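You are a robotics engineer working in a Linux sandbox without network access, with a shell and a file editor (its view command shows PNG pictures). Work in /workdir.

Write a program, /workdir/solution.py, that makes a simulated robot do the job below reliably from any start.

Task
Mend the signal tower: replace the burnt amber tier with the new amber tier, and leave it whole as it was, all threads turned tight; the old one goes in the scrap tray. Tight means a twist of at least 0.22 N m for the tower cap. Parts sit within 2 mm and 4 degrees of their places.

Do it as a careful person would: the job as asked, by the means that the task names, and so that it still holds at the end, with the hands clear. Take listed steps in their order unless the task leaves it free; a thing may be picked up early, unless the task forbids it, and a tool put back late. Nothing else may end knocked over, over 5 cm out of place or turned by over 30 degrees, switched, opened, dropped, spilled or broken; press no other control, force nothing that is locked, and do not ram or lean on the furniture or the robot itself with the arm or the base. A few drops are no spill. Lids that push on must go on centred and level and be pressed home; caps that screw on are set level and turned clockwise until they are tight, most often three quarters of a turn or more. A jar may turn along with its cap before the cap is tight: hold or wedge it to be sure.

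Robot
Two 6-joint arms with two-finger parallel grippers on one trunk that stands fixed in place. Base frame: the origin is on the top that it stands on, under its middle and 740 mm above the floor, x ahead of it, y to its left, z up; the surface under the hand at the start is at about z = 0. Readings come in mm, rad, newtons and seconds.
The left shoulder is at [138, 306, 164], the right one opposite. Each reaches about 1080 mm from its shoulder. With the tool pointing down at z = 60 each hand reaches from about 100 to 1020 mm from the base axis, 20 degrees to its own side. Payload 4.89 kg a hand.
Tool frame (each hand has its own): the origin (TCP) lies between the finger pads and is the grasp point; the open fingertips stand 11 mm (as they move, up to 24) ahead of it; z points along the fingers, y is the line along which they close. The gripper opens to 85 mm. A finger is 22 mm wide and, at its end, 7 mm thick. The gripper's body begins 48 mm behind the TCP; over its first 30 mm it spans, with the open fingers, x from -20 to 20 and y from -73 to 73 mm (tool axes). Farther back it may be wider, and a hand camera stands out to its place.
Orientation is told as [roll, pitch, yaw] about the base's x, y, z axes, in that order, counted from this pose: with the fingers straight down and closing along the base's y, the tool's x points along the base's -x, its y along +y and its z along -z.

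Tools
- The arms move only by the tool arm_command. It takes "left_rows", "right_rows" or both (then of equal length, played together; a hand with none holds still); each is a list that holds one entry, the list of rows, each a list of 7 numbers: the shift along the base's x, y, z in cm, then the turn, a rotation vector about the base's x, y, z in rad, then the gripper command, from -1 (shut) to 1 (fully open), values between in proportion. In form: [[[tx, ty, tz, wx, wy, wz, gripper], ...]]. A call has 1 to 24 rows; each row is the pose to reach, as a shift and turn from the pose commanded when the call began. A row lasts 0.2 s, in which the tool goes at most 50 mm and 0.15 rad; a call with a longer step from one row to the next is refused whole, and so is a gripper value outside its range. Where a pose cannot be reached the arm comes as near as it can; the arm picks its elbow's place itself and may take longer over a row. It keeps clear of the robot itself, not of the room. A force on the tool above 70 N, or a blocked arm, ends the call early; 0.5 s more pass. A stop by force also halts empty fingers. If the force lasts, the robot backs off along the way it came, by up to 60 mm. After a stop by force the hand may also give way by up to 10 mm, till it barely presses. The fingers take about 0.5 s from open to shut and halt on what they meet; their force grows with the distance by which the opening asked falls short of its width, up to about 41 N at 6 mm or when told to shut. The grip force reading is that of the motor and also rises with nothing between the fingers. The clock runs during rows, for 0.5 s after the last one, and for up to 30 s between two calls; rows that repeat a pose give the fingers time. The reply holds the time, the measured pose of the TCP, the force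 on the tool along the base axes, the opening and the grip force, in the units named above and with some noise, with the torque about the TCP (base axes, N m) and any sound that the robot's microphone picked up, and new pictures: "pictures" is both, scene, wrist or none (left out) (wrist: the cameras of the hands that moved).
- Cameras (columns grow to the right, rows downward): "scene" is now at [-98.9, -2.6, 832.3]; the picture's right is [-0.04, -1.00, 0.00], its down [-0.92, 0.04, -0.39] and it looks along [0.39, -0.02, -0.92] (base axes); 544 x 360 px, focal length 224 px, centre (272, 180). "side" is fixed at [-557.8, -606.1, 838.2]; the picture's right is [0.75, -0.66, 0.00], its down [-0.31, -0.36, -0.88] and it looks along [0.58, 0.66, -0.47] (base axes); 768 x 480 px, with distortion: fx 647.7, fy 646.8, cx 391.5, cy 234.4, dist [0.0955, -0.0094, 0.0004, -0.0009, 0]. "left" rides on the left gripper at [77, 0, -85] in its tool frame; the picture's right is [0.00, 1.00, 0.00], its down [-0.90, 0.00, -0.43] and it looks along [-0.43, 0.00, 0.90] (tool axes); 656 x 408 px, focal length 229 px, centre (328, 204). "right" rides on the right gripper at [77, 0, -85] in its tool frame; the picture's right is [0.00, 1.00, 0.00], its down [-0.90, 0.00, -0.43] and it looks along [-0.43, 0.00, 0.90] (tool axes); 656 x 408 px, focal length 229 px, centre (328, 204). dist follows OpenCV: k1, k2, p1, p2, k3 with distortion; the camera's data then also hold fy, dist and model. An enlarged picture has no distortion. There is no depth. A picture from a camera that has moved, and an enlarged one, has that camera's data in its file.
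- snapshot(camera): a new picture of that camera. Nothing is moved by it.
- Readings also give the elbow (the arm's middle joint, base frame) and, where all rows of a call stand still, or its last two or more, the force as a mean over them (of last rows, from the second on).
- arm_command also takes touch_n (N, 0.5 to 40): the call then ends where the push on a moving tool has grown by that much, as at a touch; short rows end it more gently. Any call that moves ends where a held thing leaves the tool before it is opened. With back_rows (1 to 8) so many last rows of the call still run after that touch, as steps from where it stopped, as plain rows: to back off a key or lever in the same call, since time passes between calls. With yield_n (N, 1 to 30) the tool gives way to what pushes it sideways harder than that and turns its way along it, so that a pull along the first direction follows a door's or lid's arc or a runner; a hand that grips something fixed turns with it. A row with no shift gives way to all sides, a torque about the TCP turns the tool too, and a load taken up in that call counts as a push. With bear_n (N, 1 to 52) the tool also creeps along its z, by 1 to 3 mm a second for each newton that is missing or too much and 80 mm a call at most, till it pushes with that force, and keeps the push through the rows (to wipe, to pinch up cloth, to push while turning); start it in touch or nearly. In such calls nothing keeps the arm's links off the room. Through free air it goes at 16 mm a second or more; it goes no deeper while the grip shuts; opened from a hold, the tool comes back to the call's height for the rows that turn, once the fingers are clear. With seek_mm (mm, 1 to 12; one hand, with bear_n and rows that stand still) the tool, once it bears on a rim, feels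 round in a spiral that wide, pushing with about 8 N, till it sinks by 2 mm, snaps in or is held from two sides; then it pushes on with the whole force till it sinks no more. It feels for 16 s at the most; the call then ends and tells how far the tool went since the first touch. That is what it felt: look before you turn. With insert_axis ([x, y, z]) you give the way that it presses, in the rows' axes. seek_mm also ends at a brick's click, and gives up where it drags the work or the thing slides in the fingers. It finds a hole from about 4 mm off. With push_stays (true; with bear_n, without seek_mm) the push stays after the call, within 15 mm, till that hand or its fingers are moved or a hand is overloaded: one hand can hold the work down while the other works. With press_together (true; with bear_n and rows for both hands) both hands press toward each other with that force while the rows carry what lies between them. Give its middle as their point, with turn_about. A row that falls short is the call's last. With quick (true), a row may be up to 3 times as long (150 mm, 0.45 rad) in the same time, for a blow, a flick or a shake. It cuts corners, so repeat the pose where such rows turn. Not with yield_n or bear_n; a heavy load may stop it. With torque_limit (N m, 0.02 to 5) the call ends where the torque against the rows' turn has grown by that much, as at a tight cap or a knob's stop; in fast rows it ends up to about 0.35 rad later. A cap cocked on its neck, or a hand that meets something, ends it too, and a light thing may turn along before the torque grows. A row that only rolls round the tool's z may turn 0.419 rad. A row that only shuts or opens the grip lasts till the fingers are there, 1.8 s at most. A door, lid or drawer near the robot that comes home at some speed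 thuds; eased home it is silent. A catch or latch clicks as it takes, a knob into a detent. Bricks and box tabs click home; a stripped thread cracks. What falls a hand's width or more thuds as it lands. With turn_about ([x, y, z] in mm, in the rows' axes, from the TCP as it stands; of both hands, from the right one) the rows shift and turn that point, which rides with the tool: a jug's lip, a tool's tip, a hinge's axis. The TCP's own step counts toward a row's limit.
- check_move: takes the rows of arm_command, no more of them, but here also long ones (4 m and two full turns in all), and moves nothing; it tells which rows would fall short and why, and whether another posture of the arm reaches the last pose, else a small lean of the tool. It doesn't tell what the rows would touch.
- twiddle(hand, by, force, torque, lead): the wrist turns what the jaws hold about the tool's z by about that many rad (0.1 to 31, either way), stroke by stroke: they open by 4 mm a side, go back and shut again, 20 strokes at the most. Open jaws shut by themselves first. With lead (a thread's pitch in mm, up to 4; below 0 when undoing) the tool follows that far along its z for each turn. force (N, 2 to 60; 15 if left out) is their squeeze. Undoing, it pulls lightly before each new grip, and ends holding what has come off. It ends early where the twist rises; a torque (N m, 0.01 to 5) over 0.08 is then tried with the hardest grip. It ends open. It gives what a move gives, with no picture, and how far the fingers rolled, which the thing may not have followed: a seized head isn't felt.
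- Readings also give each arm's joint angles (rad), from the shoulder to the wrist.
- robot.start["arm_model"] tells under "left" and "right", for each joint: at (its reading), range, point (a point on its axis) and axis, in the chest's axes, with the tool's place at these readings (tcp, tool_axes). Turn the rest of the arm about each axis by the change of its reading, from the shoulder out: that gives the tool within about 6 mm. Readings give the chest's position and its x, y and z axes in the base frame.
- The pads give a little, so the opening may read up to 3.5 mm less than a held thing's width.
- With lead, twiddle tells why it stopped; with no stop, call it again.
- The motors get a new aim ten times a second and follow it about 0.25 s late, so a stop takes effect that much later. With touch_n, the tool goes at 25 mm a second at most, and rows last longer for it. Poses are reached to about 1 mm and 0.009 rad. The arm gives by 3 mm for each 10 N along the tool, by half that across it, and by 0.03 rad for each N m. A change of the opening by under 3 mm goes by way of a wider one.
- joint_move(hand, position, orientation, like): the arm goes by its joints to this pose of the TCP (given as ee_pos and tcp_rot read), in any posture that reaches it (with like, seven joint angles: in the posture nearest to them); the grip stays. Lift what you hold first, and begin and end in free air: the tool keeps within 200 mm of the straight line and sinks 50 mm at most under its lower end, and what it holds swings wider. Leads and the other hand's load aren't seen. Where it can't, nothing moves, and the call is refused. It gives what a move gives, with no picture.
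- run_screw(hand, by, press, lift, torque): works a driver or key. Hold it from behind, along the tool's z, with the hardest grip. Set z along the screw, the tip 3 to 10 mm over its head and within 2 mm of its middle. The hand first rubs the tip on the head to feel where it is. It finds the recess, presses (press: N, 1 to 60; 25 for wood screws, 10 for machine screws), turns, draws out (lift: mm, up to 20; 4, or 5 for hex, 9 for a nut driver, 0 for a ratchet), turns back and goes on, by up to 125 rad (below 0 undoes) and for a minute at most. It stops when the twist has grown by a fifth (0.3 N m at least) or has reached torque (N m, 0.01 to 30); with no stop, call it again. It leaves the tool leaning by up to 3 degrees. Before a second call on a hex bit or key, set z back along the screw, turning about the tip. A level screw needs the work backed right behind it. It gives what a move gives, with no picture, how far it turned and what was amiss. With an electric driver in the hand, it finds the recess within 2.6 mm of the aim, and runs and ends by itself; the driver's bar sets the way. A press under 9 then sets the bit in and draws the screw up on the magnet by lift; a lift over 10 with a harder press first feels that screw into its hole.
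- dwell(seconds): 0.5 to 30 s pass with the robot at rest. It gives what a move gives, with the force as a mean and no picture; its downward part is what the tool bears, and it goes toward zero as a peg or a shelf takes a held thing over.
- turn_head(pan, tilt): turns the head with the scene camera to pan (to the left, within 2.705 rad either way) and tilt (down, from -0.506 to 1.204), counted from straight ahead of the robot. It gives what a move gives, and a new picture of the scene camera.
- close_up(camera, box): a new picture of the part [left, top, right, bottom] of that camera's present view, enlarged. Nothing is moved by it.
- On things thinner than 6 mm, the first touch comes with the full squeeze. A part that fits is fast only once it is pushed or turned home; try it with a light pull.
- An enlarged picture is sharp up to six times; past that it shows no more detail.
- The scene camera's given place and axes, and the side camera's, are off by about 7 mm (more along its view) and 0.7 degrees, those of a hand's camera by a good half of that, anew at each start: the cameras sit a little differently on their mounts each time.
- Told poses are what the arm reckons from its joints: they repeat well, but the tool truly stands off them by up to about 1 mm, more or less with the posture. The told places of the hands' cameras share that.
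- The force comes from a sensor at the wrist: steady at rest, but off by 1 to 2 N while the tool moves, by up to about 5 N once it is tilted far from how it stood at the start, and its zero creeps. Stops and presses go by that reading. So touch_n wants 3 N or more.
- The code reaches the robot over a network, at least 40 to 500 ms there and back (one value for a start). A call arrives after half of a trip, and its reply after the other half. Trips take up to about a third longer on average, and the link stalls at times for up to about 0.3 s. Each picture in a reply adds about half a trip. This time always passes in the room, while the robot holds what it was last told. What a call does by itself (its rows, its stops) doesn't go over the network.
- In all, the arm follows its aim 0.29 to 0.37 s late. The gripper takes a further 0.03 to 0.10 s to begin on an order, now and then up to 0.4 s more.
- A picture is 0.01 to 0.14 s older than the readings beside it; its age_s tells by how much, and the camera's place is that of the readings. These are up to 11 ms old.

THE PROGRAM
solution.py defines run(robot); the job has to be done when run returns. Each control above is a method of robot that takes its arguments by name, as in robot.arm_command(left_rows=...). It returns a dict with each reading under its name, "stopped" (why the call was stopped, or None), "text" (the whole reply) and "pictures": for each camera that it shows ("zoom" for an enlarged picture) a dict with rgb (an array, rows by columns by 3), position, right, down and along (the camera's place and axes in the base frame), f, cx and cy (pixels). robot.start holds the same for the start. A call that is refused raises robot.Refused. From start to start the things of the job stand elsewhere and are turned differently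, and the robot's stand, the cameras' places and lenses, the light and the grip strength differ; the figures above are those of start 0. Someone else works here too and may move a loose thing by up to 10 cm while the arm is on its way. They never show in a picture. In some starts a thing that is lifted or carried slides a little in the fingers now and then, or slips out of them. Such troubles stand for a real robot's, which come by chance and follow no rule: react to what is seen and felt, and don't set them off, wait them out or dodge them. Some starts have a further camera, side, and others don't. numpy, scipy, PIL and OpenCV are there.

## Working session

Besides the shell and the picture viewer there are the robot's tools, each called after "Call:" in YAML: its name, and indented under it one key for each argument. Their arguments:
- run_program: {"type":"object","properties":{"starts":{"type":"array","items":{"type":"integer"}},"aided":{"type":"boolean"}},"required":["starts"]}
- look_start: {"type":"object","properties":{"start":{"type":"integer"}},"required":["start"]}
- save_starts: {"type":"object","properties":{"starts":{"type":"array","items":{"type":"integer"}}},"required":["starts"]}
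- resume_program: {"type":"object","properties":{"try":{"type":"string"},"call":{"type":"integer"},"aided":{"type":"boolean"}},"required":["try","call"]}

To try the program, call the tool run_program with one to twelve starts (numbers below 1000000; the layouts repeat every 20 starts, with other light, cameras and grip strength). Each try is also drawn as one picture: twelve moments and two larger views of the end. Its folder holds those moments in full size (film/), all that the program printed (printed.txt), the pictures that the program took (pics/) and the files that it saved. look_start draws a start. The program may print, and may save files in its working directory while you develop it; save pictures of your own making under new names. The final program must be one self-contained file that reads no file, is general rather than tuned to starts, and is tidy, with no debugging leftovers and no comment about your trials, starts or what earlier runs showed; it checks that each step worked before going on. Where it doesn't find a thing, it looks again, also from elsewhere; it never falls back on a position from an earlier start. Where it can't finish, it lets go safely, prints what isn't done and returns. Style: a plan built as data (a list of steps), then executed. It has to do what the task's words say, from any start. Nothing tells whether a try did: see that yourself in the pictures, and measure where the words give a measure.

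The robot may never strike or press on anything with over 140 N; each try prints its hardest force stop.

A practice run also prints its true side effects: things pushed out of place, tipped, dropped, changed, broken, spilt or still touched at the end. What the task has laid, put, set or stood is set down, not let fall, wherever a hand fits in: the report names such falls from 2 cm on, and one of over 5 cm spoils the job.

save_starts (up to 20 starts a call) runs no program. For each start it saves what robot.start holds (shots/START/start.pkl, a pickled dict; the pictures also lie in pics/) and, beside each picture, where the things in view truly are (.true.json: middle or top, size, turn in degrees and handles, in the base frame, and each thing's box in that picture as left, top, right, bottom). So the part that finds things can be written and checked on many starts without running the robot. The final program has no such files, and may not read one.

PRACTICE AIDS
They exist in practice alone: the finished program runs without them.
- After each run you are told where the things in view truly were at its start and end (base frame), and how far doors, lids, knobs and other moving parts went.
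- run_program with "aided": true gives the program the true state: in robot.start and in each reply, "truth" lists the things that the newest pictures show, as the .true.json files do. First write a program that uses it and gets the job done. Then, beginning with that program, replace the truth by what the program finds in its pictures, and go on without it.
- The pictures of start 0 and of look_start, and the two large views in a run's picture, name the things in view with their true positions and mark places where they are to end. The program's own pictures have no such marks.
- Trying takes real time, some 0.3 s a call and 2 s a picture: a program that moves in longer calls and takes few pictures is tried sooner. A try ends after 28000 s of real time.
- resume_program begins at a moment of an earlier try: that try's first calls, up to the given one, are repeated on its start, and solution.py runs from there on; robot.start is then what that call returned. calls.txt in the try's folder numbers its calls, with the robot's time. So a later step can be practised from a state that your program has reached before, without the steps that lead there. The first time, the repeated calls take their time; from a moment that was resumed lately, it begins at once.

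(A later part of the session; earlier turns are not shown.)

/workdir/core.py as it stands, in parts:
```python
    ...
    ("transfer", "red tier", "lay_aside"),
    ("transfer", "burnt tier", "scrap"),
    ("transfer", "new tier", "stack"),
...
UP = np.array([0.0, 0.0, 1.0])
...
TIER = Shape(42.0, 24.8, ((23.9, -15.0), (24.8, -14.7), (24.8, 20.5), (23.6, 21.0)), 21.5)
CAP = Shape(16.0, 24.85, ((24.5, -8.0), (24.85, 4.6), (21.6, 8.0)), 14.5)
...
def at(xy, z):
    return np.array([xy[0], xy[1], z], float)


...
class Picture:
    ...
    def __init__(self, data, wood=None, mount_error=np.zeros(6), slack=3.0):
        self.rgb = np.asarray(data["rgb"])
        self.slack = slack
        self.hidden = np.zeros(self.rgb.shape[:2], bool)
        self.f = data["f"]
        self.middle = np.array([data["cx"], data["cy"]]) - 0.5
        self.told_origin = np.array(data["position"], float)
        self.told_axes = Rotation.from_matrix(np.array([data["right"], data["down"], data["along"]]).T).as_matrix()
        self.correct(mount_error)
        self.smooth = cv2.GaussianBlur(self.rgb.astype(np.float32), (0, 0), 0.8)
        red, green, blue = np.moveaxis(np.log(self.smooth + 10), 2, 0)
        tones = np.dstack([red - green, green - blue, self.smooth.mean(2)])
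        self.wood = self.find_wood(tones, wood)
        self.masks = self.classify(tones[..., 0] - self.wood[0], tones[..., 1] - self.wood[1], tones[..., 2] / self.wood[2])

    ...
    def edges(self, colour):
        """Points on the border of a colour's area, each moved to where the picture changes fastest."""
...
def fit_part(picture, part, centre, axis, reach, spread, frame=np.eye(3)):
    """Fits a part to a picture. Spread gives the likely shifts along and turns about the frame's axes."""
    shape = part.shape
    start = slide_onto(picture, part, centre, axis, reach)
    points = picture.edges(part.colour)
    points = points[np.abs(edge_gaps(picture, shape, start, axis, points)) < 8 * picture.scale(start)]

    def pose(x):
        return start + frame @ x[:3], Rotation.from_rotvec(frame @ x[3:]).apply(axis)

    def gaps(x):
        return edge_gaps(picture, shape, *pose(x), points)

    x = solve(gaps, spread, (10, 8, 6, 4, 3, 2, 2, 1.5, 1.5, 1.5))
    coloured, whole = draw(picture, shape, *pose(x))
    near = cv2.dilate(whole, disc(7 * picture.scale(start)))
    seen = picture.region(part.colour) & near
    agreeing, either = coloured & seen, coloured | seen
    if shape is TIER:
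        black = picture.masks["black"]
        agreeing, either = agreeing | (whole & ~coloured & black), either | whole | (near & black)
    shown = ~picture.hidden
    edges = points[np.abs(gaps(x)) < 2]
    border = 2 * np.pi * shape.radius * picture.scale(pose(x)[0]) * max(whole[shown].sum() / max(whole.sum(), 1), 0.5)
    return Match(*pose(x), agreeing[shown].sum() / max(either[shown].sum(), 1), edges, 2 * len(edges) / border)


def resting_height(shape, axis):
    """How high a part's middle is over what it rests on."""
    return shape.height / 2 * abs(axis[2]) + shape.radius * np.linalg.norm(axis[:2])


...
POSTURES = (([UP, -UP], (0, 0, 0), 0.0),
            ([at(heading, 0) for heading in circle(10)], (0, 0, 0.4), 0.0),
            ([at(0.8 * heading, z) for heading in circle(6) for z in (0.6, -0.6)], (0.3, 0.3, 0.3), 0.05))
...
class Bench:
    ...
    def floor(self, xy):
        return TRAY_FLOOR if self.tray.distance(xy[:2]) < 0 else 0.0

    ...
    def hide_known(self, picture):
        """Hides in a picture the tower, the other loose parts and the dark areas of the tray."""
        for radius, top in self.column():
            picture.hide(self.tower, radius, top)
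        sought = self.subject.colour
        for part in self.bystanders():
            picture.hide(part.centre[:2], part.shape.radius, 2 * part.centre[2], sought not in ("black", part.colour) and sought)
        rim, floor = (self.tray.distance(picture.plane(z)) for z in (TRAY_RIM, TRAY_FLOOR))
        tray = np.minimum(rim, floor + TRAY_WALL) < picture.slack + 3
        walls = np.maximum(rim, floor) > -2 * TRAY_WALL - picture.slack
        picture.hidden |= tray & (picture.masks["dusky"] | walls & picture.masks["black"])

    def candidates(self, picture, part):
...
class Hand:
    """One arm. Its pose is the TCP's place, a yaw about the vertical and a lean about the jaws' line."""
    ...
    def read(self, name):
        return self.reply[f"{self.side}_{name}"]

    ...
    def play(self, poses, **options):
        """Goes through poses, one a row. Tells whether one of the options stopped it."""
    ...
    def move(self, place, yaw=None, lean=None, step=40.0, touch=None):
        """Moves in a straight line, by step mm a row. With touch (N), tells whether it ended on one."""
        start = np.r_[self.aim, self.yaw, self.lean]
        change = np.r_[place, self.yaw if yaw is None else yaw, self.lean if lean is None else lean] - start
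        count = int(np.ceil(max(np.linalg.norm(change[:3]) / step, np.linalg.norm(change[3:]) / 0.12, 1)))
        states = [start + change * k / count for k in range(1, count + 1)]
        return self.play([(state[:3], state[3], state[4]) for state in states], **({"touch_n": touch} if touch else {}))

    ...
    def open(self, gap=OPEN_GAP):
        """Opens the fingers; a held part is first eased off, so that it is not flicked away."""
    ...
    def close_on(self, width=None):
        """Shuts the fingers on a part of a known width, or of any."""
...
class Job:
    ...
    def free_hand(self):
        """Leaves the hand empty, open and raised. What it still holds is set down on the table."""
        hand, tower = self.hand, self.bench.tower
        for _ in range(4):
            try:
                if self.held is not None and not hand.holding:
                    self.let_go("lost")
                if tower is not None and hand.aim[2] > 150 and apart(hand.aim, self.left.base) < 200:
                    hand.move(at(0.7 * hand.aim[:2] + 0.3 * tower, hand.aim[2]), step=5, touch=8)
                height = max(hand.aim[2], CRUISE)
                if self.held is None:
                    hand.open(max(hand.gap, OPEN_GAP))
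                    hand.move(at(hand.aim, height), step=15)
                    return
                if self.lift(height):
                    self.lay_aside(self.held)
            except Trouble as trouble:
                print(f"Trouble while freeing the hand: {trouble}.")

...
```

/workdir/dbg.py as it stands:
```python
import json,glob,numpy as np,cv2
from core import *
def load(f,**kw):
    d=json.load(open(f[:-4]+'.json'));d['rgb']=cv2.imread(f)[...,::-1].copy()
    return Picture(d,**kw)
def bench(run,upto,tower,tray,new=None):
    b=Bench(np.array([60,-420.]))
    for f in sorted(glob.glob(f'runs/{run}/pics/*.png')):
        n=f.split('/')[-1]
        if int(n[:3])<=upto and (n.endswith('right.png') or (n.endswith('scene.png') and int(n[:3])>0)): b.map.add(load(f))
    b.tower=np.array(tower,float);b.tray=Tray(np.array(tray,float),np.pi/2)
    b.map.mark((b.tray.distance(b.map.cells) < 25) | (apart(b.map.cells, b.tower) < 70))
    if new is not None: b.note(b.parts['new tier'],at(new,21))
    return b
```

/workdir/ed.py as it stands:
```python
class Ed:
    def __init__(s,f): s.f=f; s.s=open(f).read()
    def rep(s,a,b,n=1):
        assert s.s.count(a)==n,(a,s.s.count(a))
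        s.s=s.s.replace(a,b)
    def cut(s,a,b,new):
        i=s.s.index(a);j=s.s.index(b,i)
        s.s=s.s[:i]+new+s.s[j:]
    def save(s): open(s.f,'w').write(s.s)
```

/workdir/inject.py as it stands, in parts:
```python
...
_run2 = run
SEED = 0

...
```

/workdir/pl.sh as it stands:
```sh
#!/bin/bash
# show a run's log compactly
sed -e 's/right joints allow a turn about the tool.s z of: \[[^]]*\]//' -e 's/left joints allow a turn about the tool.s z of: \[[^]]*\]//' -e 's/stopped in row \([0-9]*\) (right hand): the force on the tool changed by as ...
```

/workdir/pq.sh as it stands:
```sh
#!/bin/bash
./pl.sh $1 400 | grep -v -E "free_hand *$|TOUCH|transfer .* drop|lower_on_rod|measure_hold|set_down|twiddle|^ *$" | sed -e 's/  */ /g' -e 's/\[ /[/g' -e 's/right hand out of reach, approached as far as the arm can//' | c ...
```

View /workdir/m.png

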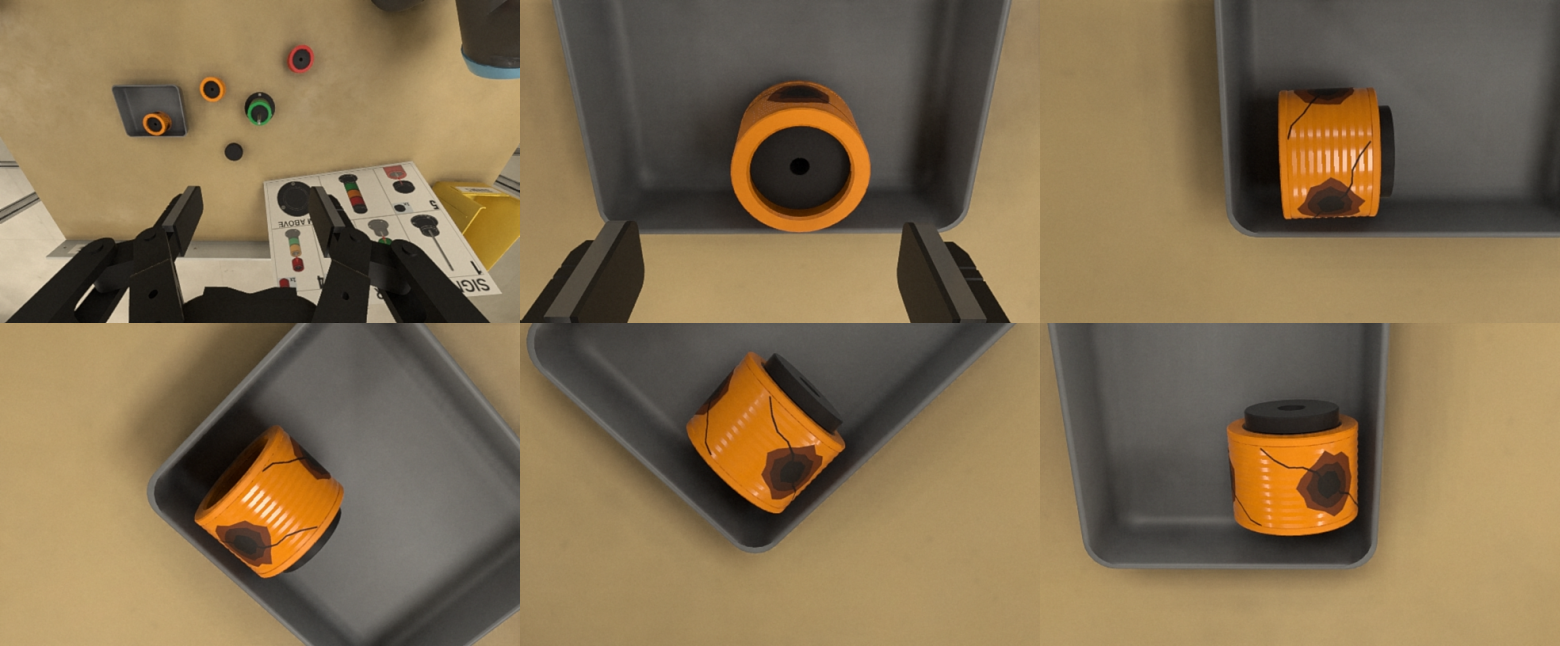

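```bash
cd /workdir && cat > t5.py <<'EOF'
from dbg import *
import core
np.set_printoptions(precision=2,suppress=True)
b=bench('025_start6',50,(324.6,150),(330,-100))
w=load('runs/025_start6/pics/009_right.png').wood
part=b.subject=b.parts['burnt tier']; part.place='lost'
ims=[]
for n,xy in ((154,(359.3,-151.5)),(164,(354.5,-147.8)),(173,(372.6,-150.5)),(182,(357,-145))):
    p=load(f'runs/025_start6/pics/{n}_zoom.png',wood=w)
    b.hide_known(p)
    xy=np.array(xy)
    print(n,'floor',b.floor(xy))
    ms=[]
    for axes,turns,h in POSTURES[:2]:
        for ax in axes:
            ms.append(fit_part(p,part,at(xy,b.floor(xy))+resting_height(TIER,ax)*UP,ax,45,(5,5,1.5,*turns)))
    for m in sorted(ms,key=lambda m:-m.overlap)[:3]: print('  ',m.centre,m.axis,round(m.overlap,2),round(m.support,2))
    v=p.rgb.copy(); v[p.hidden]=(0,0,160); v[p.masks['amber']&~p.hidden]=(255,160,0); v[p.masks['black']&~p.hidden]=(0,0,0)
    for x,y in p.edges('amber').astype(int): v[y,x]=(0,255,0)
    ims.append(v[...,::-1])
cv2.imwrite('m.png',np.vstack([np.hstack(ims[:2]),np.hstack(ims[2:])]))
EOF
python t5.py
```

```text
154 floor 4.0
   [ 343.47 -146.39   28.83] [1.   0.05 0.  ] 0.72 0.25
   [ 348.62 -145.93   28.82] [-1.   -0.04  0.  ] 0.72 0.19
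   [ 358.37 -139.78   28.8 ] [-0.28  0.96  0.  ] 0.71 0.13
164 floor 4.0
   [ 358.86 -140.17   28.75] [-0.1  -0.99  0.  ] 0.82 0.13
   [ 358.3  -142.78   28.79] [-1.   -0.08  0.  ] 0.81 0.18
   [ 347.1  -143.31   28.76] [1.   0.06 0.  ] 0.73 0.12
173 floor 4.0
   [ 355.21 -133.24   28.79] [ 0.24 -0.97  0.  ] 0.75 0.14
   [ 343.53 -148.31   28.85] [ 1.   -0.02  0.  ] 0.73 0.32
   [ 356.22 -142.63   28.73] [-0.35  0.94  0.  ] 0.72 0.06
182 floor 4.0
   [ 353.81 -134.05   28.81] [ 0.04 -1.    0.  ] 0.87 0.34
   [ 351.84 -134.     28.85] [-0.2  -0.98  0.  ] 0.74 0.17
   [ 354.88 -149.95   28.83] [0.13 0.99 0.  ] 0.66 0.25
```

View /workdir/m.png

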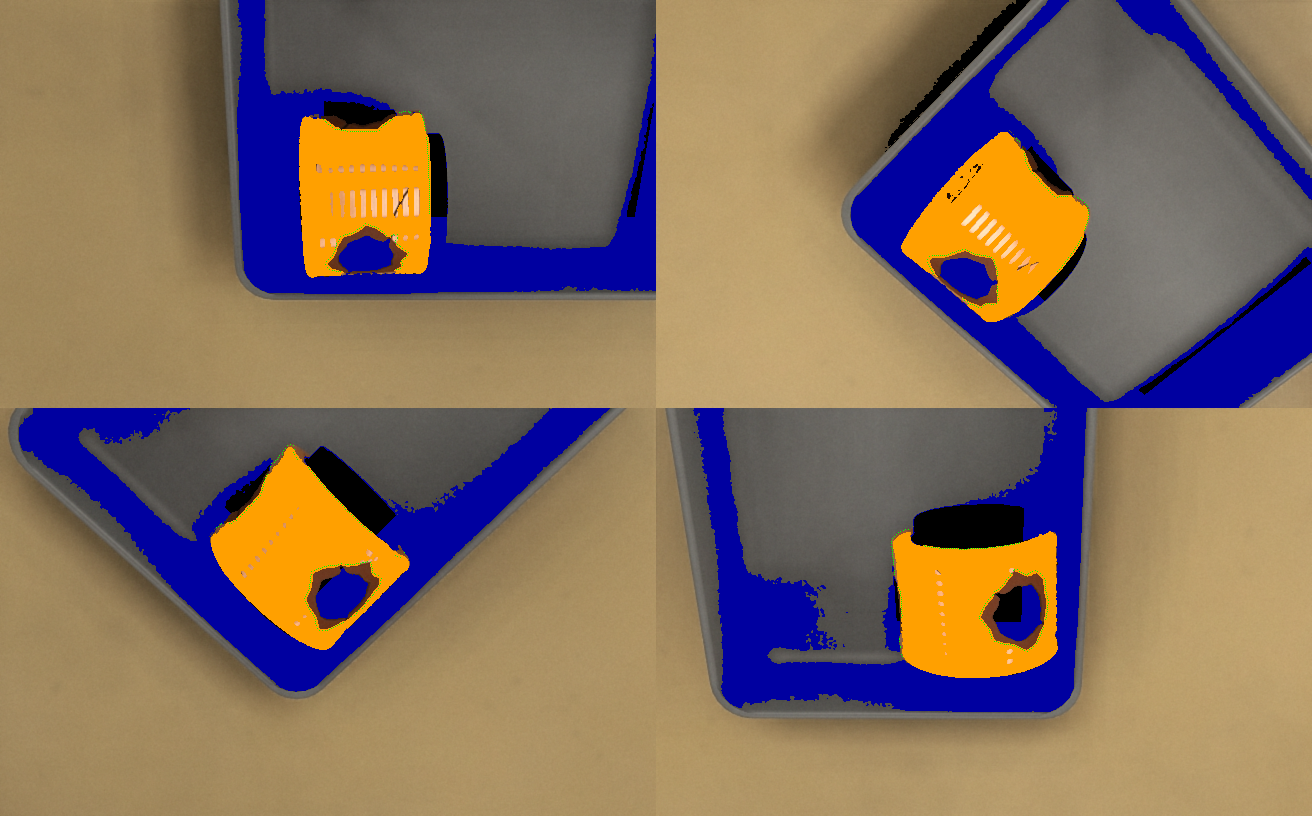

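```bash
cd /workdir && python - <<'EOF'
from ed import Ed
e=Ed('core.py')
e.rep('''        self.hidden = np.zeros(self.rgb.shape[:2], bool)
''','''        self.hidden = np.zeros(self.rgb.shape[:2], bool)
        self.dark_background = np.zeros(self.rgb.shape[:2], bool)
''')
e.rep('''either | whole | (near & black)''','''either | whole | (near & black & ~picture.dark_background)''')
e.rep('''        agreeing, either = agreeing | (whole & ~coloured & black), either | whole | (near & black & ~picture.dark_background)
''','''        agreeing |= whole & ~coloured & black
        either |= whole | (near & black & ~picture.dark_background)
''')
e.rep('''        picture.hidden |= tray & (picture.masks["dusky"] | walls & picture.masks["black"])
''','''        picture.dark_background = tray & (picture.masks["dusky"] | walls & picture.masks["black"])
        if sought == "black":
            picture.hidden |= picture.dark_background
''')
e.rep('''"""Hides in a picture the tower, the other loose parts and the dark areas of the tray."""''','''"""Hides in a picture the tower and the other loose parts, and marks the dark areas of the tray."""''')
e.save()
EOF
python t5.py
```

```text
154 floor 4.0
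   [ 354.83 -137.21   28.6 ] [ 0.12 -0.99  0.  ] 0.73 0.38
   [ 355.55 -143.52   28.77] [-0.1  1.   0. ] 0.72 0.38
   [ 350.77 -147.38   28.88] [0.21 0.98 0.  ] 0.66 0.19
164 floor 4.0
   [ 356.27 -138.95   28.55] [ 0.08 -1.    0.  ] 0.77 0.49
   [ 358.23 -138.29   28.86] [-1.   -0.05  0.  ] 0.71 0.28
   [ 357.84 -139.26   28.75] [-0.18 -0.98  0.  ] 0.69 0.15
173 floor 4.0
   [ 353.48 -136.51   28.76] [ 0.04 -1.    0.  ] 0.82 0.74
   [ 351.99 -137.25   28.91] [-0.19 -0.98  0.  ] 0.69 0.19
   [ 355.01 -142.67   28.38] [-0.13  0.99  0.  ] 0.68 0.29
182 floor 4.0
   [ 353.76 -134.15   28.67] [ 0.04 -1.    0.  ] 0.82 0.97
   [ 352.03 -133.94   28.81] [-0.17 -0.99  0.  ] 0.71 0.33
   [ 354.85 -140.38   27.97] [-0.09  1.    0.  ] 0.63 0.64
```

```bash
cd /workdir && python - <<'EOF'
from ed import Ed
e=Ed('core.py')
e.rep('''            except Trouble as trouble:
''','''            except (Trouble, self.robot.Refused) as trouble:
''',2)
e.save()
EOF
awk 'length>130{print FILENAME": "FNR": "length}' core.py; python -m pyflakes core.py 2>&1 | head; sed -i 's/^SEED = 0/SEED = 11/' inject.py; cat core.py tail.py inject.py > solution.py; python -c "import solution"
```

```text
core.py: 581: 132
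python3.13: No module named pyflakes
```

Call:
run_program:
  starts: [2,5,9,11,16,18]
  aided: true

```text
start 2: the program ran to its end; ended at 554 s after 174 calls; force stops 0; side effects: none; picture: runs/026_start2/film.png
truly, at the start (base frame, mm): green tier middle [225.0, 0.0, 55.0], turned -90.0 degrees; new amber tier middle [236.0, 89.0, 21.0], turned -57.0 degrees; red tier middle [225.0, 0.0, 127.0], turned -90.0 degrees; tower cap middle [225.0, 0.0, 156.0], turned -90.0 degrees; burnt amber tier middle [225.0, 0.0, 91.0], turned -90.0 degrees; scrap tray top [230.0, -250.0, 4.0], turned -90.0 degrees; leaflet middle [501.0, 150.0, 133.0], turned -81.0 degrees
truly, at the end (base frame, mm): green tier middle [225.0, 0.0, 55.0], turned -90.0 degrees; new amber tier middle [225.0, 0.0, 91.0], turned 18.0 degrees; red tier middle [225.0, 0.0, 127.0], turned -90.0 degrees; tower cap middle [225.0, 0.0, 156.0], turned 94.0 degrees; burnt amber tier middle [230.0, -249.0, 25.0], turned -90.0 degrees; scrap tray top [230.0, -250.0, 4.0], turned -90.0 degrees; scrap tray middle [230.0, -250.0, 18.0], turned -90.0 degrees
 21.0], 0))
  [101 t317] grasp red tier [array([339.6,  66.2,  42.5]), np.float64(-0.258), 0.0] 49.600
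  [108 t333] measure_hold red tier -> None ('off', array([  0.4,  -0. , -21.9]), 'lean 0.00', 'at', array([248.6,  39.9, 188.9]), ([248.0, 39.0, 189.0], 0))
  [109 t337] lower_on_rod red tier 127.000 0.000
      #112 arm_command [225.6   0.7 149.1] F [0.5, 0.4, 1.2] gap 48.3 stopped in row 13 (right hand): the force on the tool changed by as much as was asked; the commanded pose now lies on the row's line, as far along as the tool got
  [119 t361] on_tower red tier -> Match([226.    1.2 127.3] ax [ -0.  -0. 100.] ov 0.94 sup 1.71) ([225.0, 0.0, 127.0], 0)
[119 t361] transfer cap screw_on
  [124 t369] sight cap [335. -80.] -> True (array([336.3, -78.5,   8.2]), array([  0.,   0., 100.]), 'z 100 yaw 0.00', ([335.0, -79.0, 8.0], 0))
  [125 t369] grasp cap [array([336.3, -78.5,  23. ]), np.float64(0.0), 0.0] 49.700
   INJECTED DROP cap near [336.3, -78.7, 192.2]
      #129 arm_command [336.3 -78.7 192.2] F [0.6, 0.2, 0.5] gap 0.0 
Trouble with the cap: the part slipped out of the fingers.
  [129 t382] free_hand 
  [139 t397] sight cap [335.6 -76.7] -> True (array([336.3, -77.5,   8.2]), array([  0.,   0., 100.]), 'z 100 yaw 0.00', ([335.0, -78.0, 8.0], 0))
  [140 t397] grasp cap [array([336.3, -77.5,  23. ]), np.float64(0.0), 0.0] 49.700
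  [147 t413] measure_hold cap -> None ('off', array([ -0.5,   0.9, -14.8]), 'lean 0.00', 'at', array([266.8, -18.3, 176.1]), ([266.0, -19.0, 176.0], 0))
  [148 t416] lower_on_rod cap 159.000 0.000
      #149 arm_command [226.2   0.1 174.3] F [-0.2, 0.4, 1.1] gap 49.7 stopped in row 19 (right hand): the force on the tool changed by as much as was asked; the commanded pose now lies on the row's line, as far along as the tool got
      #154 twiddle [225.4  -0.6 171.6] F [0.2, 0.5, 0.9] gap 73.2 fingers rolled: 15.882 | strokes: 6
      #155 twiddle [225.1   0.1 172.5] F [0.2, 0.5, 0.5] gap 73.2 fingers rolled: 1.78 | strokes: 3 | stopped: the twist at the wrist rose to the torque asked for
  [164 t537] prove_twist cap -> 0.568 
  [169 t546] on_tower cap -> Match([226.    0.6 156. ] ax [ -0.   0. 100.] ov 0.97 sup 0.87) ([225.0, 0.0, 156.0], 0)
The cap bears a twist of 0.57 N m.
[169 t546] inspect 
  [172 t551] lies_in_tray burnt tier -> True (Tray(centre=array([ 230.7, -249.6]), heading=np.float64(1.5762057947368224)), ([230.0, -249.0, 25.0], 0))
The tower is mended and the burnt tier is in the scrap tray.
end 173 553.6 short 2

start 5: the program ran to its end; ended at 642 s after 232 calls; force stops 0; side effects: st burnt was dropped, not set down; picture: runs/026_start5/film.png
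truly, at the start (base frame, mm): green tier middle [325.0, 100.0, 55.0], turned -90.0 degrees; new amber tier middle [266.0, -10.0, 21.0], turned -42.0 degrees; red tier middle [325.0, 100.0, 127.0], turned -90.0 degrees; tower cap middle [325.0, 100.0, 156.0], turned -90.0 degrees; burnt amber tier middle [325.0, 100.0, 91.0], turned -90.0 degrees; scrap tray top [330.0, -150.0, 4.0], turned -90.0 degrees; leaflet middle [611.0, 337.0, 133.0], turned -70.0 degrees; scrap tray middle [330.0, -150.0, 18.0], turned -90.0 degrees
truly, at the end (base frame, mm): green tier middle [325.0, 100.0, 55.0], turned -90.0 degrees; new amber tier middle [325.0, 100.0, 91.0], turned 21.0 degrees; red tier middle [325.0, 100.0, 127.0], turned -90.0 degrees; tower cap middle [325.0, 100.0, 156.0], turned -124.0 degrees; burnt amber tier middle [339.0, -106.0, 29.0], turned 89.0 degrees; scrap tray top [330.0, -148.0, 4.0], turned -90.0 degrees; scrap tray middle [330.0, -148.0, 18.0], turned -90.0 degrees
as much as was asked; the commanded pose now lies on the row's line, as far along as the tool got
  [169 t437] on_tower new tier -> Match([326.  100.4  91.1] ax [  0.  -0. 100.] ov 0.89 sup 1.59) ([325.0, 100.0, 91.0], 0)
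[169 t437] transfer red tier stack
  [174 t444] sight red tier [460.  115.3] -> True (array([459.8, 116. ,  20.9]), array([  0.,   0., 100.]), 'z 100 yaw -0.53', ([459.0, 115.0, 21.0], 0))
  [175 t444] grasp red tier [array([459.8, 116. ,  42.4]), np.float64(-0.5260000000000002), 0.0] 49.600
  [181 t457] measure_hold red tier -> None ('off', array([  0.7,   0.1, -22.3]), 'lean 0.00', 'at', array([370.3,  93. , 188.5]), ([369.0, 92.0, 189.0], 0))
  [182 t460] lower_on_rod red tier 127.000 0.000
      #185 arm_command [325.2 100.7 149.1] F [-0.3, -0.8, 0.0] gap 48.4 stopped in row 14 (right hand): the force on the tool changed by as much as was asked; the commanded pose now lies on the row's line, as far along as the tool got
  [190 t479] on_tower red tier -> Match([325.9 101.  126.8] ax [ -0.  -0. 100.] ov 0.94 sup 1.71) ([325.0, 100.0, 127.0], 0)
[190 t479] transfer cap screw_on
  [195 t486] sight cap [240.  204.9] -> True (array([239.9, 205.2,   8.2]), array([  0.,   0., 100.]), 'z 100 yaw -0.00', ([239.0, 205.0, 8.0], 0))
  [196 t486] grasp cap [array([239.9, 205.2,  23. ]), np.float64(0.0), 0.0] 49.700
  [203 t502] measure_hold cap -> None ('off', array([ -0.8,   0.5, -14. ]), 'lean -0.03', 'at', array([369.1,  93.3, 176.9]), ([369.0, 93.0, 176.0], 0))
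  [204 t505] lower_on_rod cap 159.000 -0.029
      #205 arm_command [325.3 100.3 173.8] F [-0.4, -0.5, -0.4] gap 49.7 stopped in row 18 (right hand): the force on the tool changed by as much as was asked; the commanded pose now lies on the row's line, as far along as the tool got
      #210 twiddle [325.1 100.3 173.4] F [0.0, -0.1, -1.1] gap 73.2 fingers rolled: 15.882 | strokes: 6
      #211 twiddle [325.2 100.5 173.8] F [-0.2, -0.4, -0.8] gap 73.2 fingers rolled: 1.763 | strokes: 3 | stopped: the twist at the wrist rose to the torque asked for
  [220 t626] prove_twist cap -> 0.528 
  [225 t634] on_tower cap -> Match([325.6 100.6 156.2] ax [ -0.  -0. 100.] ov 0.97 sup 0.89) ([325.0, 100.0, 156.0], 0)
The cap bears a twist of 0.53 N m.
[225 t634] inspect 
  [228 t640] lies_in_tray burnt tier -> True (Tray(centre=array([ 330.2, -147.5]), heading=np.float64(1.5702612977318997)), ([339.0, -106.0, 29.0], 90))
The tower is mended and the burnt tier is in the scrap tray.
end 229 642.3 short 4

start 9: the program ran to its end; ended at 765 s after 285 calls; force stops 0; side effects: none; picture: runs/026_start9/film.png
truly, at the start (base frame, mm): green tier middle [275.0, 100.0, 55.0], turned -90.0 degrees; new amber tier middle [401.0, 186.0, 21.0], turned -132.0 degrees; red tier middle [275.0, 100.0, 127.0], turned -90.0 degrees; tower cap middle [275.0, 100.0, 156.0], turned -90.0 degrees; burnt amber tier middle [275.0, 100.0, 91.0], turned -90.0 degrees; scrap tray top [280.0, -150.0, 4.0], turned -90.0 degrees; leaflet middle [608.0, 293.0, 133.0], turned -86.0 degrees; parts bin middle [600.0, 690.0, 63.0], turned -92.0 degrees
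truly, at the end (base frame, mm): green tier middle [275.0, 100.0, 55.0], turned -90.0 degrees; new amber tier middle [275.0, 100.0, 91.0], turned 145.0 degrees; red tier middle [275.0, 101.0, 127.0], turned 167.0 degrees; tower cap middle [275.0, 100.0, 156.0], turned 86.0 degrees; burnt amber tier middle [281.0, -149.0, 25.0], turned -90.0 degrees; scrap tray top [280.0, -150.0, 4.0], turned -90.0 degrees; scrap tray middle [280.0, -150.0, 18.0], turned -90.0 degrees
tool changed by as much as was asked; the commanded pose now lies on the row's line, as far along as the tool got
  [222 t562] on_tower new tier -> Match([275.1 100.6  91.7] ax [  0.   0. 100.] ov 0.89 sup 1.62) ([275.0, 100.0, 91.0], 0)
[222 t562] transfer red tier stack
  [227 t570] sight red tier [390.4  30.1] -> True (array([390.4,  29.9,  20.9]), array([  0.,   0., 100.]), 'z 100 yaw 0.26', ([390.0, 30.0, 21.0], 0))
  [228 t570] grasp red tier [array([390.4,  29.9,  42.4]), np.float64(0.2599999999999998), 0.0] 49.600
  [234 t583] measure_hold red tier -> None ('off', array([ -0.7,   0.4, -22. ]), 'lean 0.00', 'at', array([318.9,  89.5, 188.8]), ([319.0, 89.0, 189.0], 0))
  [235 t586] lower_on_rod red tier 127.000 0.000
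      #238 arm_command [275.7 100.9 148.9] F [0.6, -0.1, 0.2] gap 50.2 stopped in row 13 (right hand): the force on the tool changed by as much as was asked; the commanded pose now lies on the row's line, as far along as the tool got
  [243 t604] on_tower red tier -> Match([275.5 101.1 126.9] ax [  0.   0. 100.] ov 0.94 sup 1.73) ([275.0, 101.0, 127.0], 0)
[243 t604] transfer cap screw_on
  [248 t612] sight cap [234.9 230.5] -> True (array([235.6, 231.1,   8. ]), array([  0.,   0., 100.]), 'z 100 yaw -0.00', ([236.0, 230.0, 8.0], 0))
  [249 t612] grasp cap [array([235.6, 231.1,  23. ]), np.float64(0.0), 0.0] 49.700
  [256 t627] measure_hold cap -> None ('off', array([ -0.1,   0.6, -15.2]), 'lean 0.00', 'at', array([318.7,  89.9, 175.9]), ([318.0, 89.0, 176.0], 0))
  [257 t630] lower_on_rod cap 159.000 0.000
      #258 arm_command [275.2 100.4 174.3] F [0.4, 0.3, 0.6] gap 49.0 stopped in row 18 (right hand): the force on the tool changed by as much as was asked; the commanded pose now lies on the row's line, as far along as the tool got
      #263 twiddle [274.8 101.7 174. ] F [0.1, 0.3, 0.1] gap 73.0 fingers rolled: 15.882 | strokes: 6
      #264 twiddle [275.1 100.2 174.5] F [0.3, 0.4, 0.1] gap 71.8 fingers rolled: 1.868 | strokes: 3 | stopped: the twist at the wrist rose to the torque asked for
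  [273 t749] prove_twist cap -> 0.774 
  [278 t757] on_tower cap -> Match([275.  100.5 156. ] ax [ -0.   0. 100.] ov 0.97 sup 0.88) ([275.0, 100.0, 156.0], 0)
The cap bears a twist of 0.77 N m.
[278 t757] inspect 
  [281 t762] lies_in_tray burnt tier -> True (Tray(centre=array([ 280. , -149.3]), heading=np.float64(1.576599127505219)), ([281.0, -149.0, 25.0], 0))
The tower is mended and the burnt tier is in the scrap tray.
end 282 764.7 short 4

start 11: the program ran to its end; ended at 642 s after 256 calls; force stops 0; side effects: none; picture: runs/026_start11/film.png
truly, at the start (base frame, mm): green tier middle [325.0, 0.0, 55.0], turned -90.0 degrees; new amber tier middle [407.0, 255.0, 21.0], turned -147.0 degrees; red tier middle [325.0, 0.0, 127.0], turned -90.0 degrees; tower cap middle [325.0, 0.0, 156.0], turned -90.0 degrees; burnt amber tier middle [325.0, 0.0, 91.0], turned -90.0 degrees; scrap tray top [330.0, -250.0, 4.0], turned -90.0 degrees; scrap tray middle [330.0, -250.0, 18.0], turned -90.0 degrees; leaflet middle [616.0, 253.0, 133.0], turned -96.0 degrees
truly, at the end (base frame, mm): green tier middle [325.0, 0.0, 55.0], turned -90.0 degrees; new amber tier middle [325.0, 0.0, 91.0], turned -149.0 degrees; red tier middle [325.0, 0.0, 127.0], turned -38.0 degrees; tower cap middle [325.0, 0.0, 156.0], turned -6.0 degrees; burnt amber tier middle [330.0, -250.0, 25.0], turned -90.0 degrees; scrap tray top [330.0, -250.0, 4.0], turned -90.0 degrees; scrap tray middle [330.0, -250.0, 18.0], turned -90.0 degrees
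ol changed by as much as was asked; the commanded pose now lies on the row's line, as far along as the tool got
  [190 t440] on_tower new tier -> Match([323.9  -0.2  91.1] ax [  0.  -0. 100.] ov 0.87 sup 1.62) ([325.0, 0.0, 91.0], 0)
[190 t440] transfer red tier stack
  [195 t446] sight red tier [255.2 115. ] -> True (array([254.8, 114.4,  20.7]), array([  0.,   0., 100.]), 'z 100 yaw -0.00', ([255.0, 115.0, 21.0], 0))
  [196 t446] grasp red tier [array([254.8, 114.4,  42.2]), np.float64(0.0), 0.0] 49.600
  [203 t460] measure_hold red tier -> None ('off', array([  0.4,  -0.5, -21.9]), 'lean 0.00', 'at', array([351.5, -36.7, 188.8]), ([352.0, -36.0, 189.0], 0))
  [204 t463] lower_on_rod red tier 127.000 0.000
      #207 arm_command [324.5  -0.  148.4] F [-0.1, -0.5, 1.3] gap 49.6 stopped in row 13 (right hand): the force on the tool changed by as much as was asked; the commanded pose now lies on the row's line, as far along as the tool got
  [214 t484] on_tower red tier -> Match([324.2  -1.  126.4] ax [  0.   0. 100.] ov 0.90 sup 1.72) ([325.0, 0.0, 127.0], 0)
[214 t484] transfer cap screw_on
  [219 t491] sight cap [450.2 -49.7] -> True (array([450.2, -50.2,   7.8]), array([  0.,   0., 100.]), 'z 100 yaw 0.26', ([451.0, -49.0, 8.0], 0))
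  [220 t491] grasp cap [array([450.2, -50.2,  23. ]), np.float64(0.2560000000000002), 0.0] 49.700
  [227 t504] measure_hold cap -> None ('off', array([  0.4,  -0.5, -14.9]), 'lean 0.00', 'at', array([369.9,  -1.6, 175.6]), ([370.0, -1.0, 176.0], 1))
  [228 t507] lower_on_rod cap 159.000 0.000
      #229 arm_command [324.1  -0.2 173.6] F [0.3, -0.1, 0.7] gap 49.2 stopped in row 19 (right hand): the force on the tool changed by as much as was asked; the commanded pose now lies on the row's line, as far along as the tool got
      #234 twiddle [324.4  -0.2 173.2] F [0.1, -0.6, -0.3] gap 72.8 fingers rolled: 16.057 | strokes: 6
      #235 twiddle [324.5   0.3 173.4] F [0.3, -0.6, 0.0] gap 72.0 fingers rolled: 1.431 | strokes: 3 | stopped: the twist at the wrist rose to the torque asked for
  [244 t630] prove_twist cap -> 0.684 
  [249 t636] on_tower cap -> Match([324.5  -0.7 155.9] ax [ -0.   0. 100.] ov 0.97 sup 0.88) ([325.0, 0.0, 156.0], 0)
The cap bears a twist of 0.68 N m.
[249 t636] inspect 
  [252 t640] lies_in_tray burnt tier -> True (Tray(centre=array([ 328.7, -250.5]), heading=np.float64(1.5688783181778214)), ([330.0, -250.0, 25.0], 0))
The tower is mended and the burnt tier is in the scrap tray.
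end 253 642.3 short 3

start 16: the program ran to its end; ended at 653 s after 300 calls; force stops 0; side effects: none; picture: runs/026_start16/film.png
truly, at the start (base frame, mm): green tier middle [325.0, 50.0, 55.0], turned -90.0 degrees; new amber tier middle [261.0, 139.0, 21.0], turned -138.0 degrees; red tier middle [325.0, 50.0, 127.0], turned -90.0 degrees; tower cap middle [325.0, 50.0, 156.0], turned -90.0 degrees; burnt amber tier middle [325.0, 50.0, 91.0], turned -90.0 degrees; scrap tray top [330.0, -200.0, 4.0], turned -90.0 degrees; leaflet middle [545.0, 253.0, 133.0], turned -84.0 degrees; scrap tray middle [330.0, -200.0, 18.0], turned -90.0 degrees
truly, at the end (base frame, mm): green tier middle [325.0, 50.0, 55.0], turned -90.0 degrees; new amber tier middle [325.0, 49.0, 91.0], turned -120.0 degrees; red tier middle [325.0, 49.0, 127.0], turned -90.0 degrees; tower cap middle [325.0, 50.0, 156.0], turned 121.0 degrees; burnt amber tier middle [330.0, -200.0, 25.0], turned -90.0 degrees; scrap tray top [330.0, -200.0, 4.0], turned -90.0 degrees; scrap tray middle [330.0, -200.0, 18.0], turned -90.0 degrees
ansfer red tier stack
  [241 t472] sight red tier [475.4 -64.9] -> True (array([475.3, -65.7,  21.1]), array([  0.,   0., 100.]), 'z 100 yaw -0.00', ([476.0, -65.0, 21.0], 0))
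  [242 t472] grasp red tier [array([475.3, -65.7,  42.6]), np.float64(0.0), 0.0] 49.600
  [248 t483] measure_hold red tier -> None ('off', array([ -0.3,  -0.8, -25.6]), 'lean 0.00', 'at', array([365.1,  31.9, 184.6]), ([366.0, 32.0, 185.0], 0))
  [249 t485] lower_on_rod red tier 127.000 0.000
      #252 arm_command [324.6  50.4 155.1] F [-0.1, -0.9, 0.1] gap 48.3 stopped in row 10 (right hand): the force on the tool changed by as much as was asked; the commanded pose now lies on the row's line, as far along as the tool got
      #253 arm_command [324.2  49.5 155.4] F [0.4, 0.6, 0.1] gap 48.3 the right tool went since the first touch: [-0.5, -1.0, 0.2] | stopped in row 4 (right hand): it sank and bears again, or is held from two sides; the commanded pose is now the measured one
  [260 t507] on_tower red tier -> Match([323.9  49.2 126.7] ax [  0.  -0. 100.] ov 0.94 sup 1.73) ([325.0, 49.0, 127.0], 0)
[260 t507] transfer cap screw_on
  [265 t512] sight cap [215.  -30.1] -> True (array([215. , -30.3,   8. ]), array([  0.,   0., 100.]), 'z 100 yaw -0.00', ([216.0, -30.0, 8.0], 0))
  [266 t512] grasp cap [array([215. , -30.3,  23. ]), np.float64(0.0), 0.0] 49.700
  [273 t524] measure_hold cap -> None ('off', array([ -0.1,  -0.7, -15.7]), 'lean 0.00', 'at', array([366.1,  31.8, 175.5]), ([367.0, 32.0, 176.0], 0))
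  [274 t526] lower_on_rod cap 159.000 0.000
      #275 arm_command [324.8  50.2 174. ] F [0.3, -0.5, 0.3] gap 49.6 stopped in row 19 (right hand): the force on the tool changed by as much as was asked; the commanded pose now lies on the row's line, as far along as the tool got
      #280 twiddle [324.3  50.1 172. ] F [0.0, -0.2, -0.5] gap 73.6 fingers rolled: 15.882 | strokes: 6
      #281 twiddle [324.6  50.1 172.2] F [0.7, -0.2, 0.1] gap 73.9 fingers rolled: 1.414 | strokes: 3 | stopped: the twist at the wrist rose to the torque asked for
  [290 t641] prove_twist cap -> 0.880 
  [295 t648] on_tower cap -> Match([324.3  49.7 155.8] ax [ -0.   0. 100.] ov 0.96 sup 0.87) ([325.0, 50.0, 156.0], 0)
The cap bears a twist of 0.88 N m.
[295 t648] inspect 
  [298 t651] lies_in_tray burnt tier -> True (Tray(centre=array([ 329.9, -199.7]), heading=np.float64(1.5761567832100893)), ([330.0, -200.0, 25.0], 0))
The tower is mended and the burnt tier is in the scrap tray.
end 299 653.1 short 20

start 18: the program ran to its end; ended at 945 s after 456 calls; force stops 0; side effects: st burnt was dropped, not set down; picture: runs/026_start18/film.png
truly, at the start (base frame, mm): green tier middle [275.0, 100.0, 55.0], turned -90.0 degrees; new amber tier middle [136.0, 112.0, 21.0], turned -150.0 degrees; red tier middle [275.0, 100.0, 127.0], turned -90.0 degrees; tower cap middle [275.0, 100.0, 156.0], turned -90.0 degrees; burnt amber tier middle [275.0, 100.0, 91.0], turned -90.0 degrees; scrap tray top [280.0, -150.0, 4.0], turned -90.0 degrees; leaflet middle [483.0, 352.0, 133.0], turned -93.0 degrees; parts bin middle [600.0, 690.0, 63.0], turned -92.0 degrees; scrap tray middle [280.0, -150.0, 18.0], turned -90.0 degrees
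truly, at the end (base frame, mm): green tier middle [275.0, 100.0, 55.0], turned -90.0 degrees; new amber tier middle [275.0, 100.0, 91.0], turned -150.0 degrees; red tier middle [276.0, 100.0, 127.0], turned 62.0 degrees; tower cap middle [275.0, 100.0, 156.0], turned 86.0 degrees; burnt amber tier middle [282.0, -150.0, 25.0], turned -94.0 degrees; scrap tray top [281.0, -150.0, 4.0], turned -90.0 degrees; scrap tray middle [281.0, -150.0, 18.0], turned -90.0 degrees
orce on the tool changed by as much as was asked; the commanded pose now lies on the row's line, as far along as the tool got
  [393 t765] on_tower new tier -> Match([275.4 100.7  91.5] ax [  0.   0. 100.] ov 0.89 sup 1.59) ([275.0, 100.0, 91.0], 0)
[393 t765] transfer red tier stack
  [398 t770] sight red tier [385.6  19.7] -> True (array([385.5,  20.5,  21. ]), array([  0.,   0., 100.]), 'z 100 yaw 0.00', ([385.0, 20.0, 21.0], 0))
  [399 t770] grasp red tier [array([385.5,  20.5,  42.5]), np.float64(0.0), 0.0] 49.600
  [405 t781] measure_hold red tier -> None ('off', array([ -0.7,   0.8, -21.5]), 'lean 0.00', 'at', array([320.6,  96.3, 189. ]), ([320.0, 96.0, 189.0], 0))
  [406 t782] lower_on_rod red tier 127.000 0.000
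      #409 arm_command [276.5  99.9 148.5] F [0.3, -0.9, 0.1] gap 48.8 stopped in row 14 (right hand): the force on the tool changed by as much as was asked; the commanded pose now lies on the row's line, as far along as the tool got
  [414 t798] on_tower red tier -> Match([276.  100.5 126.7] ax [  0.   0. 100.] ov 0.94 sup 1.73) ([276.0, 100.0, 127.0], 0)
[414 t798] transfer cap screw_on
  [419 t804] sight cap [235.2 230.5] -> True (array([235.1, 231. ,   8.1]), array([  0.,   0., 100.]), 'z 100 yaw -0.00', ([235.0, 231.0, 8.0], 0))
  [420 t804] grasp cap [array([235.1, 231. ,  23. ]), np.float64(0.0), 0.0] 49.700
  [427 t817] measure_hold cap -> None ('off', array([ -0.2,   1. , -15.6]), 'lean 0.00', 'at', array([319.6,  96.5, 175.3]), ([319.0, 96.0, 176.0], 0))
  [428 t819] lower_on_rod cap 159.000 0.000
      #429 arm_command [275.9 100.1 174.1] F [0.4, 0.3, 0.8] gap 49.2 stopped in row 19 (right hand): the force on the tool changed by as much as was asked; the commanded pose now lies on the row's line, as far along as the tool got
      #434 twiddle [275.   99.5 172.8] F [0.8, -0.1, 0.0] gap 73.1 fingers rolled: 15.882 | strokes: 6
      #435 twiddle [275.   99.9 172.9] F [1.0, -0.2, 0.4] gap 73.1 fingers rolled: 1.815 | strokes: 3 | stopped: the twist at the wrist rose to the torque asked for
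  [444 t933] prove_twist cap -> 0.538 
  [449 t940] on_tower cap -> Match([275.5 100.8 156.1] ax [ -0.   0. 100.] ov 0.97 sup 0.89) ([275.0, 100.0, 156.0], 0)
The cap bears a twist of 0.54 N m.
[449 t940] inspect 
  [452 t943] lies_in_tray burnt tier -> True (Tray(centre=array([ 281.5, -150.1]), heading=np.float64(1.5665645638227608)), ([282.0, -150.0, 25.0], 0))
The tower is mended and the burnt tier is in the scrap tray.
end 453 945.0 short 6
```

```bash
cd /workdir && for s in 2 5 9 11 16 18; do echo "== $s"; ./pq.sh 026_start$s 170 | grep -E "INJECT|Trouble|False|prove_twist"; done; grep -h "prove_twist" runs/02[345]*/printed.txt | cut -c1-60
```

```text
== 2
 INJECTED DROP cap near [336.3, -78.7, 192.2]
Trouble with the cap: the part slipped out of the fingers.
 [164 t537] prove_twist cap -> 0.568 
== 5
 INJECTED DROP cap near [281.2, 154.9, 219.7]
Trouble with the cap: the part slipped out of the fingers.
 INJECTED DROP burnt tier near [331.4, -148.9, 219.7]
Trouble with the burnt tier: the part slipped out of the fingers.
 [116 t326] turn_over burnt tier -> False 
Trouble with the burnt tier: the fingers met something over the burnt tier.
 INJECTED DROP new tier near [326.2, 44.1, 220.4]
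Trouble with the new tier: the part slipped out of the fingers.
 [220 t626] prove_twist cap -> 0.528 
== 9
 INJECTED DROP red tier near [410.4, 20.5, 135.3]
Trouble with the red tier: the part slipped out of the fingers.
 [63 t214] turn_over red tier -> False 
Trouble with the red tier: the part slipped out of the fingers.
 INJECTED DROP burnt tier near [274.8, 100.2, 220.3]
Trouble with the burnt tier: the part slipped out of the fingers.
 INJECTED DROP new tier near [307.2, 133.1, 219.8]
Trouble with the new tier: the part slipped out of the fingers.
 [273 t749] prove_twist cap -> 0.774 
== 11
 INJECTED DROP cap near [386.9, -24.5, 219.6]
Trouble with the cap: the part slipped out of the fingers.
 INJECTED DROP red tier near [255.2, 114.9, 108.4]
Trouble with the red tier: the part slipped out of the fingers.
 INJECTED DROP burnt tier near [324.4, -0.6, 215.0]
Trouble with the burnt tier: the part slipped out of the fingers.
 [148 t370] sight new tier [407.9 256.9] -> False ([407.9, 256.9, 21. ]), [0., 0., 100.]), 'z 100 yaw -0.00', ([453.0, 336.0, 21.0], 0))
Trouble with the new tier: the part slipped out of the fingers.
 [244 t630] prove_twist cap -> 0.684 
== 16
 INJECTED DROP cap near [299.0, 31.0, 219.9]
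Trouble with the cap: the part slipped out of the fingers.
 [56 t171] turn_over cap -> False 
 [290 t641] prove_twist cap -> 0.880 
== 18
 INJECTED DROP cap near [262.6, 138.5, 220.0]
Trouble with the cap: the part slipped out of the fingers.
 [48 t162] turn_over cap -> False 
 [98 t255] turn_over cap -> False 
 INJECTED DROP red tier near [385.0, 19.9, 220.2]
Trouble with the red tier: the part slipped out of the fingers.
Trouble with the red tier: the part slipped out of the fingers.
 [176 t383] turn_over red tier -> False 
Trouble with the red tier: the part slipped out of the fingers.
 [217 t461] sight red tier [553. -222.] -> False ([521.2, -180.5, 55.5]), [-50., 87., -0.]), 'z 100 yaw 0.00', ([531.0, -157.0, 21.0], 0))
Trouble with the red tier: the part slipped out of the fingers.
 [259 t524] turn_over red tier -> False 
Trouble with the red tier: the part slipped out of the fingers.
 INJECTED DROP burnt tier near [316.8, -144.1, 219.9]
Trouble with the burnt tier: the part slipped out of the fingers.
 [444 t933] prove_twist cap -> 0.538 
  [466 t1165] prove_twist cap -> 0.490 
  [421 t962] prove_twist cap -> 0.476 
  [412 t1088] prove_twist cap -> 0.466 
  [376 t940] prove_twist cap -> 0.396 
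  [258 t767] prove_twist cap -> 0.516 
```

```bash
cd /workdir && cat exp.py; tail -32 runs/026_start16/calls.txt | head -22; grep -h "prove_twist" runs/019*/printed.txt | cut -c1-60; diff core_v4.py core.py | sed -n '/prove_twist/,$p' | head -5; grep -n "def prove_twist" -A22 core_v4.py
```

```text
def run(robot):
    hand = Hand(robot, "right")
    hand.gap = 72.0
    def cap():
        for t in robot.close_up(camera="right", box=[228,150,428,300])["truth"]:
            if t["name"] == "tower cap": return t["yaw"], t["centre"][2]
    place = np.array([324.6, 149.6, 170.5])
    hand.move(place, 0.5, 0.0)
    print("before", cap(), hand.read("torque"))
    hand.close_on(2 * CAP.radius)
    yaws = list(np.arange(0.53, 1.12, 0.03)) + list(np.arange(1.07, 0.1, -0.03))
    for k, yaw in enumerate(yaws):
        hand.play([(place, yaw, 0.0)])
        print("%.2f" % yaw, "%.3f" % hand.yaw, hand.read("torque"), cap() if k % 2 == 0 else "")
    hand.open()
    print("after", cap())
    hand.move(at(place, 220))
269 516.9 s arm_command
270 518.4 s arm_command
271 520.7 s arm_command
272 522.8 s arm_command
273 523.9 s arm_command
274 524.0 s close_up
275 525.8 s arm_command
276 530.2 s arm_command
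277 534.3 s arm_command
278 535.6 s arm_command
279 536.9 s arm_command
280 537.9 s arm_command
281 603.9 s twiddle
282 628.3 s twiddle
283 631.8 s arm_command
284 633.2 s arm_command
285 634.3 s arm_command
286 635.4 s arm_command
287 636.5 s arm_command
288 637.6 s arm_command
289 638.7 s arm_command
290 640.1 s arm_command
  [154 t462] prove_twist cap -> 0.390 
  [141 t456] prove_twist cap -> 0.490 
  [152 t473] prove_twist cap -> 0.830 
  [195 t515] prove_twist cap -> 0.560 
  [236 t591] prove_twist cap -> 0.560 
  [144 t435] prove_twist cap -> 0.480 
  [168 t483] prove_twist cap -> 0.340 
  [139 t426] prove_twist cap -> 0.520 
  [142 t434] prove_twist cap -> 0.650 
  [161 t477] prove_twist cap -> 0.540 
1236:    def prove_twist(self, cap):
1237-        """Turns the cap on in small steps until the wrist, at rest, feels the twist asked for. Returns the last twist."""
1238-        hand = self.hand
1239-        place = at(self.bench.tower, cap.seat + CAP.grip_height)
1240-        hand.move(place, 1.0, 0.0)
1241-        hand.close_on(2 * CAP.radius)
1242-        twist = 0.0
1243-        for yaw in np.arange(0.992, 0.6, -0.008):
1244-            hand.play([(place, yaw, 0.0)])
1245-            twist = hand.read("torque")[2]
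1246-            if twist >= TWIST:
1247-                break
1248-        hand.open()
1249-        return twist
1250-
1251-    def free_hand(self):
1252-        """Leaves the hand empty, open and raised. What it still holds is set down on the table."""
1253-        hand, tower = self.hand, self.bench.tower
1254-        for _ in range(4):
1255-            try:
1256-                if self.held is not None and not hand.holding:
1257-                    self.let_go("lost")
1258-                if tower is not None and hand.aim[2] > 150 and apart(hand.aim, self.left.base) < 200:
```

```bash
cd /workdir && cat > exp2.py <<'EOF'

def run(robot):
    hand = Hand(robot, "right")
    hand.gap = 72.0
    def cap():
        for t in robot.close_up(camera="right", box=[228,150,428,300])["truth"]:
            if t["name"] == "tower cap": return t["yaw"], t["centre"][2]
    place = np.array([324.4, 49.8, 170.5])
    hand.move(place, 1.0, 0.0)
    print("before", cap(), hand.read("torque"), hand.read("force"))
    hand.close_on(2 * CAP.radius)
    print("closed", hand.read("torque"), hand.read("force"), hand.read("finger_force"))
    for k, yaw in enumerate(np.arange(0.97, -0.3, -0.03)):
        hand.play([(place, yaw, 0.0)])
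        t = hand.read("torque")[2]
        extra = [l for l in hand.reply["text"].split("\n") if "heard" in l]
        ts = []
        if k % 3 == 1:
            for _ in range(4):
                ts.append(robot.dwell(seconds=0.5)["right_torque"][2])
        print("%.2f" % yaw, "%.3f" % hand.yaw, t, ts, cap() if k % 3 == 1 else "", extra)
    hand.open()
    print("after", cap())
    hand.move(at(place, 220))
EOF
cat core.py exp2.py > solution.py
```

```text
(no output)
```

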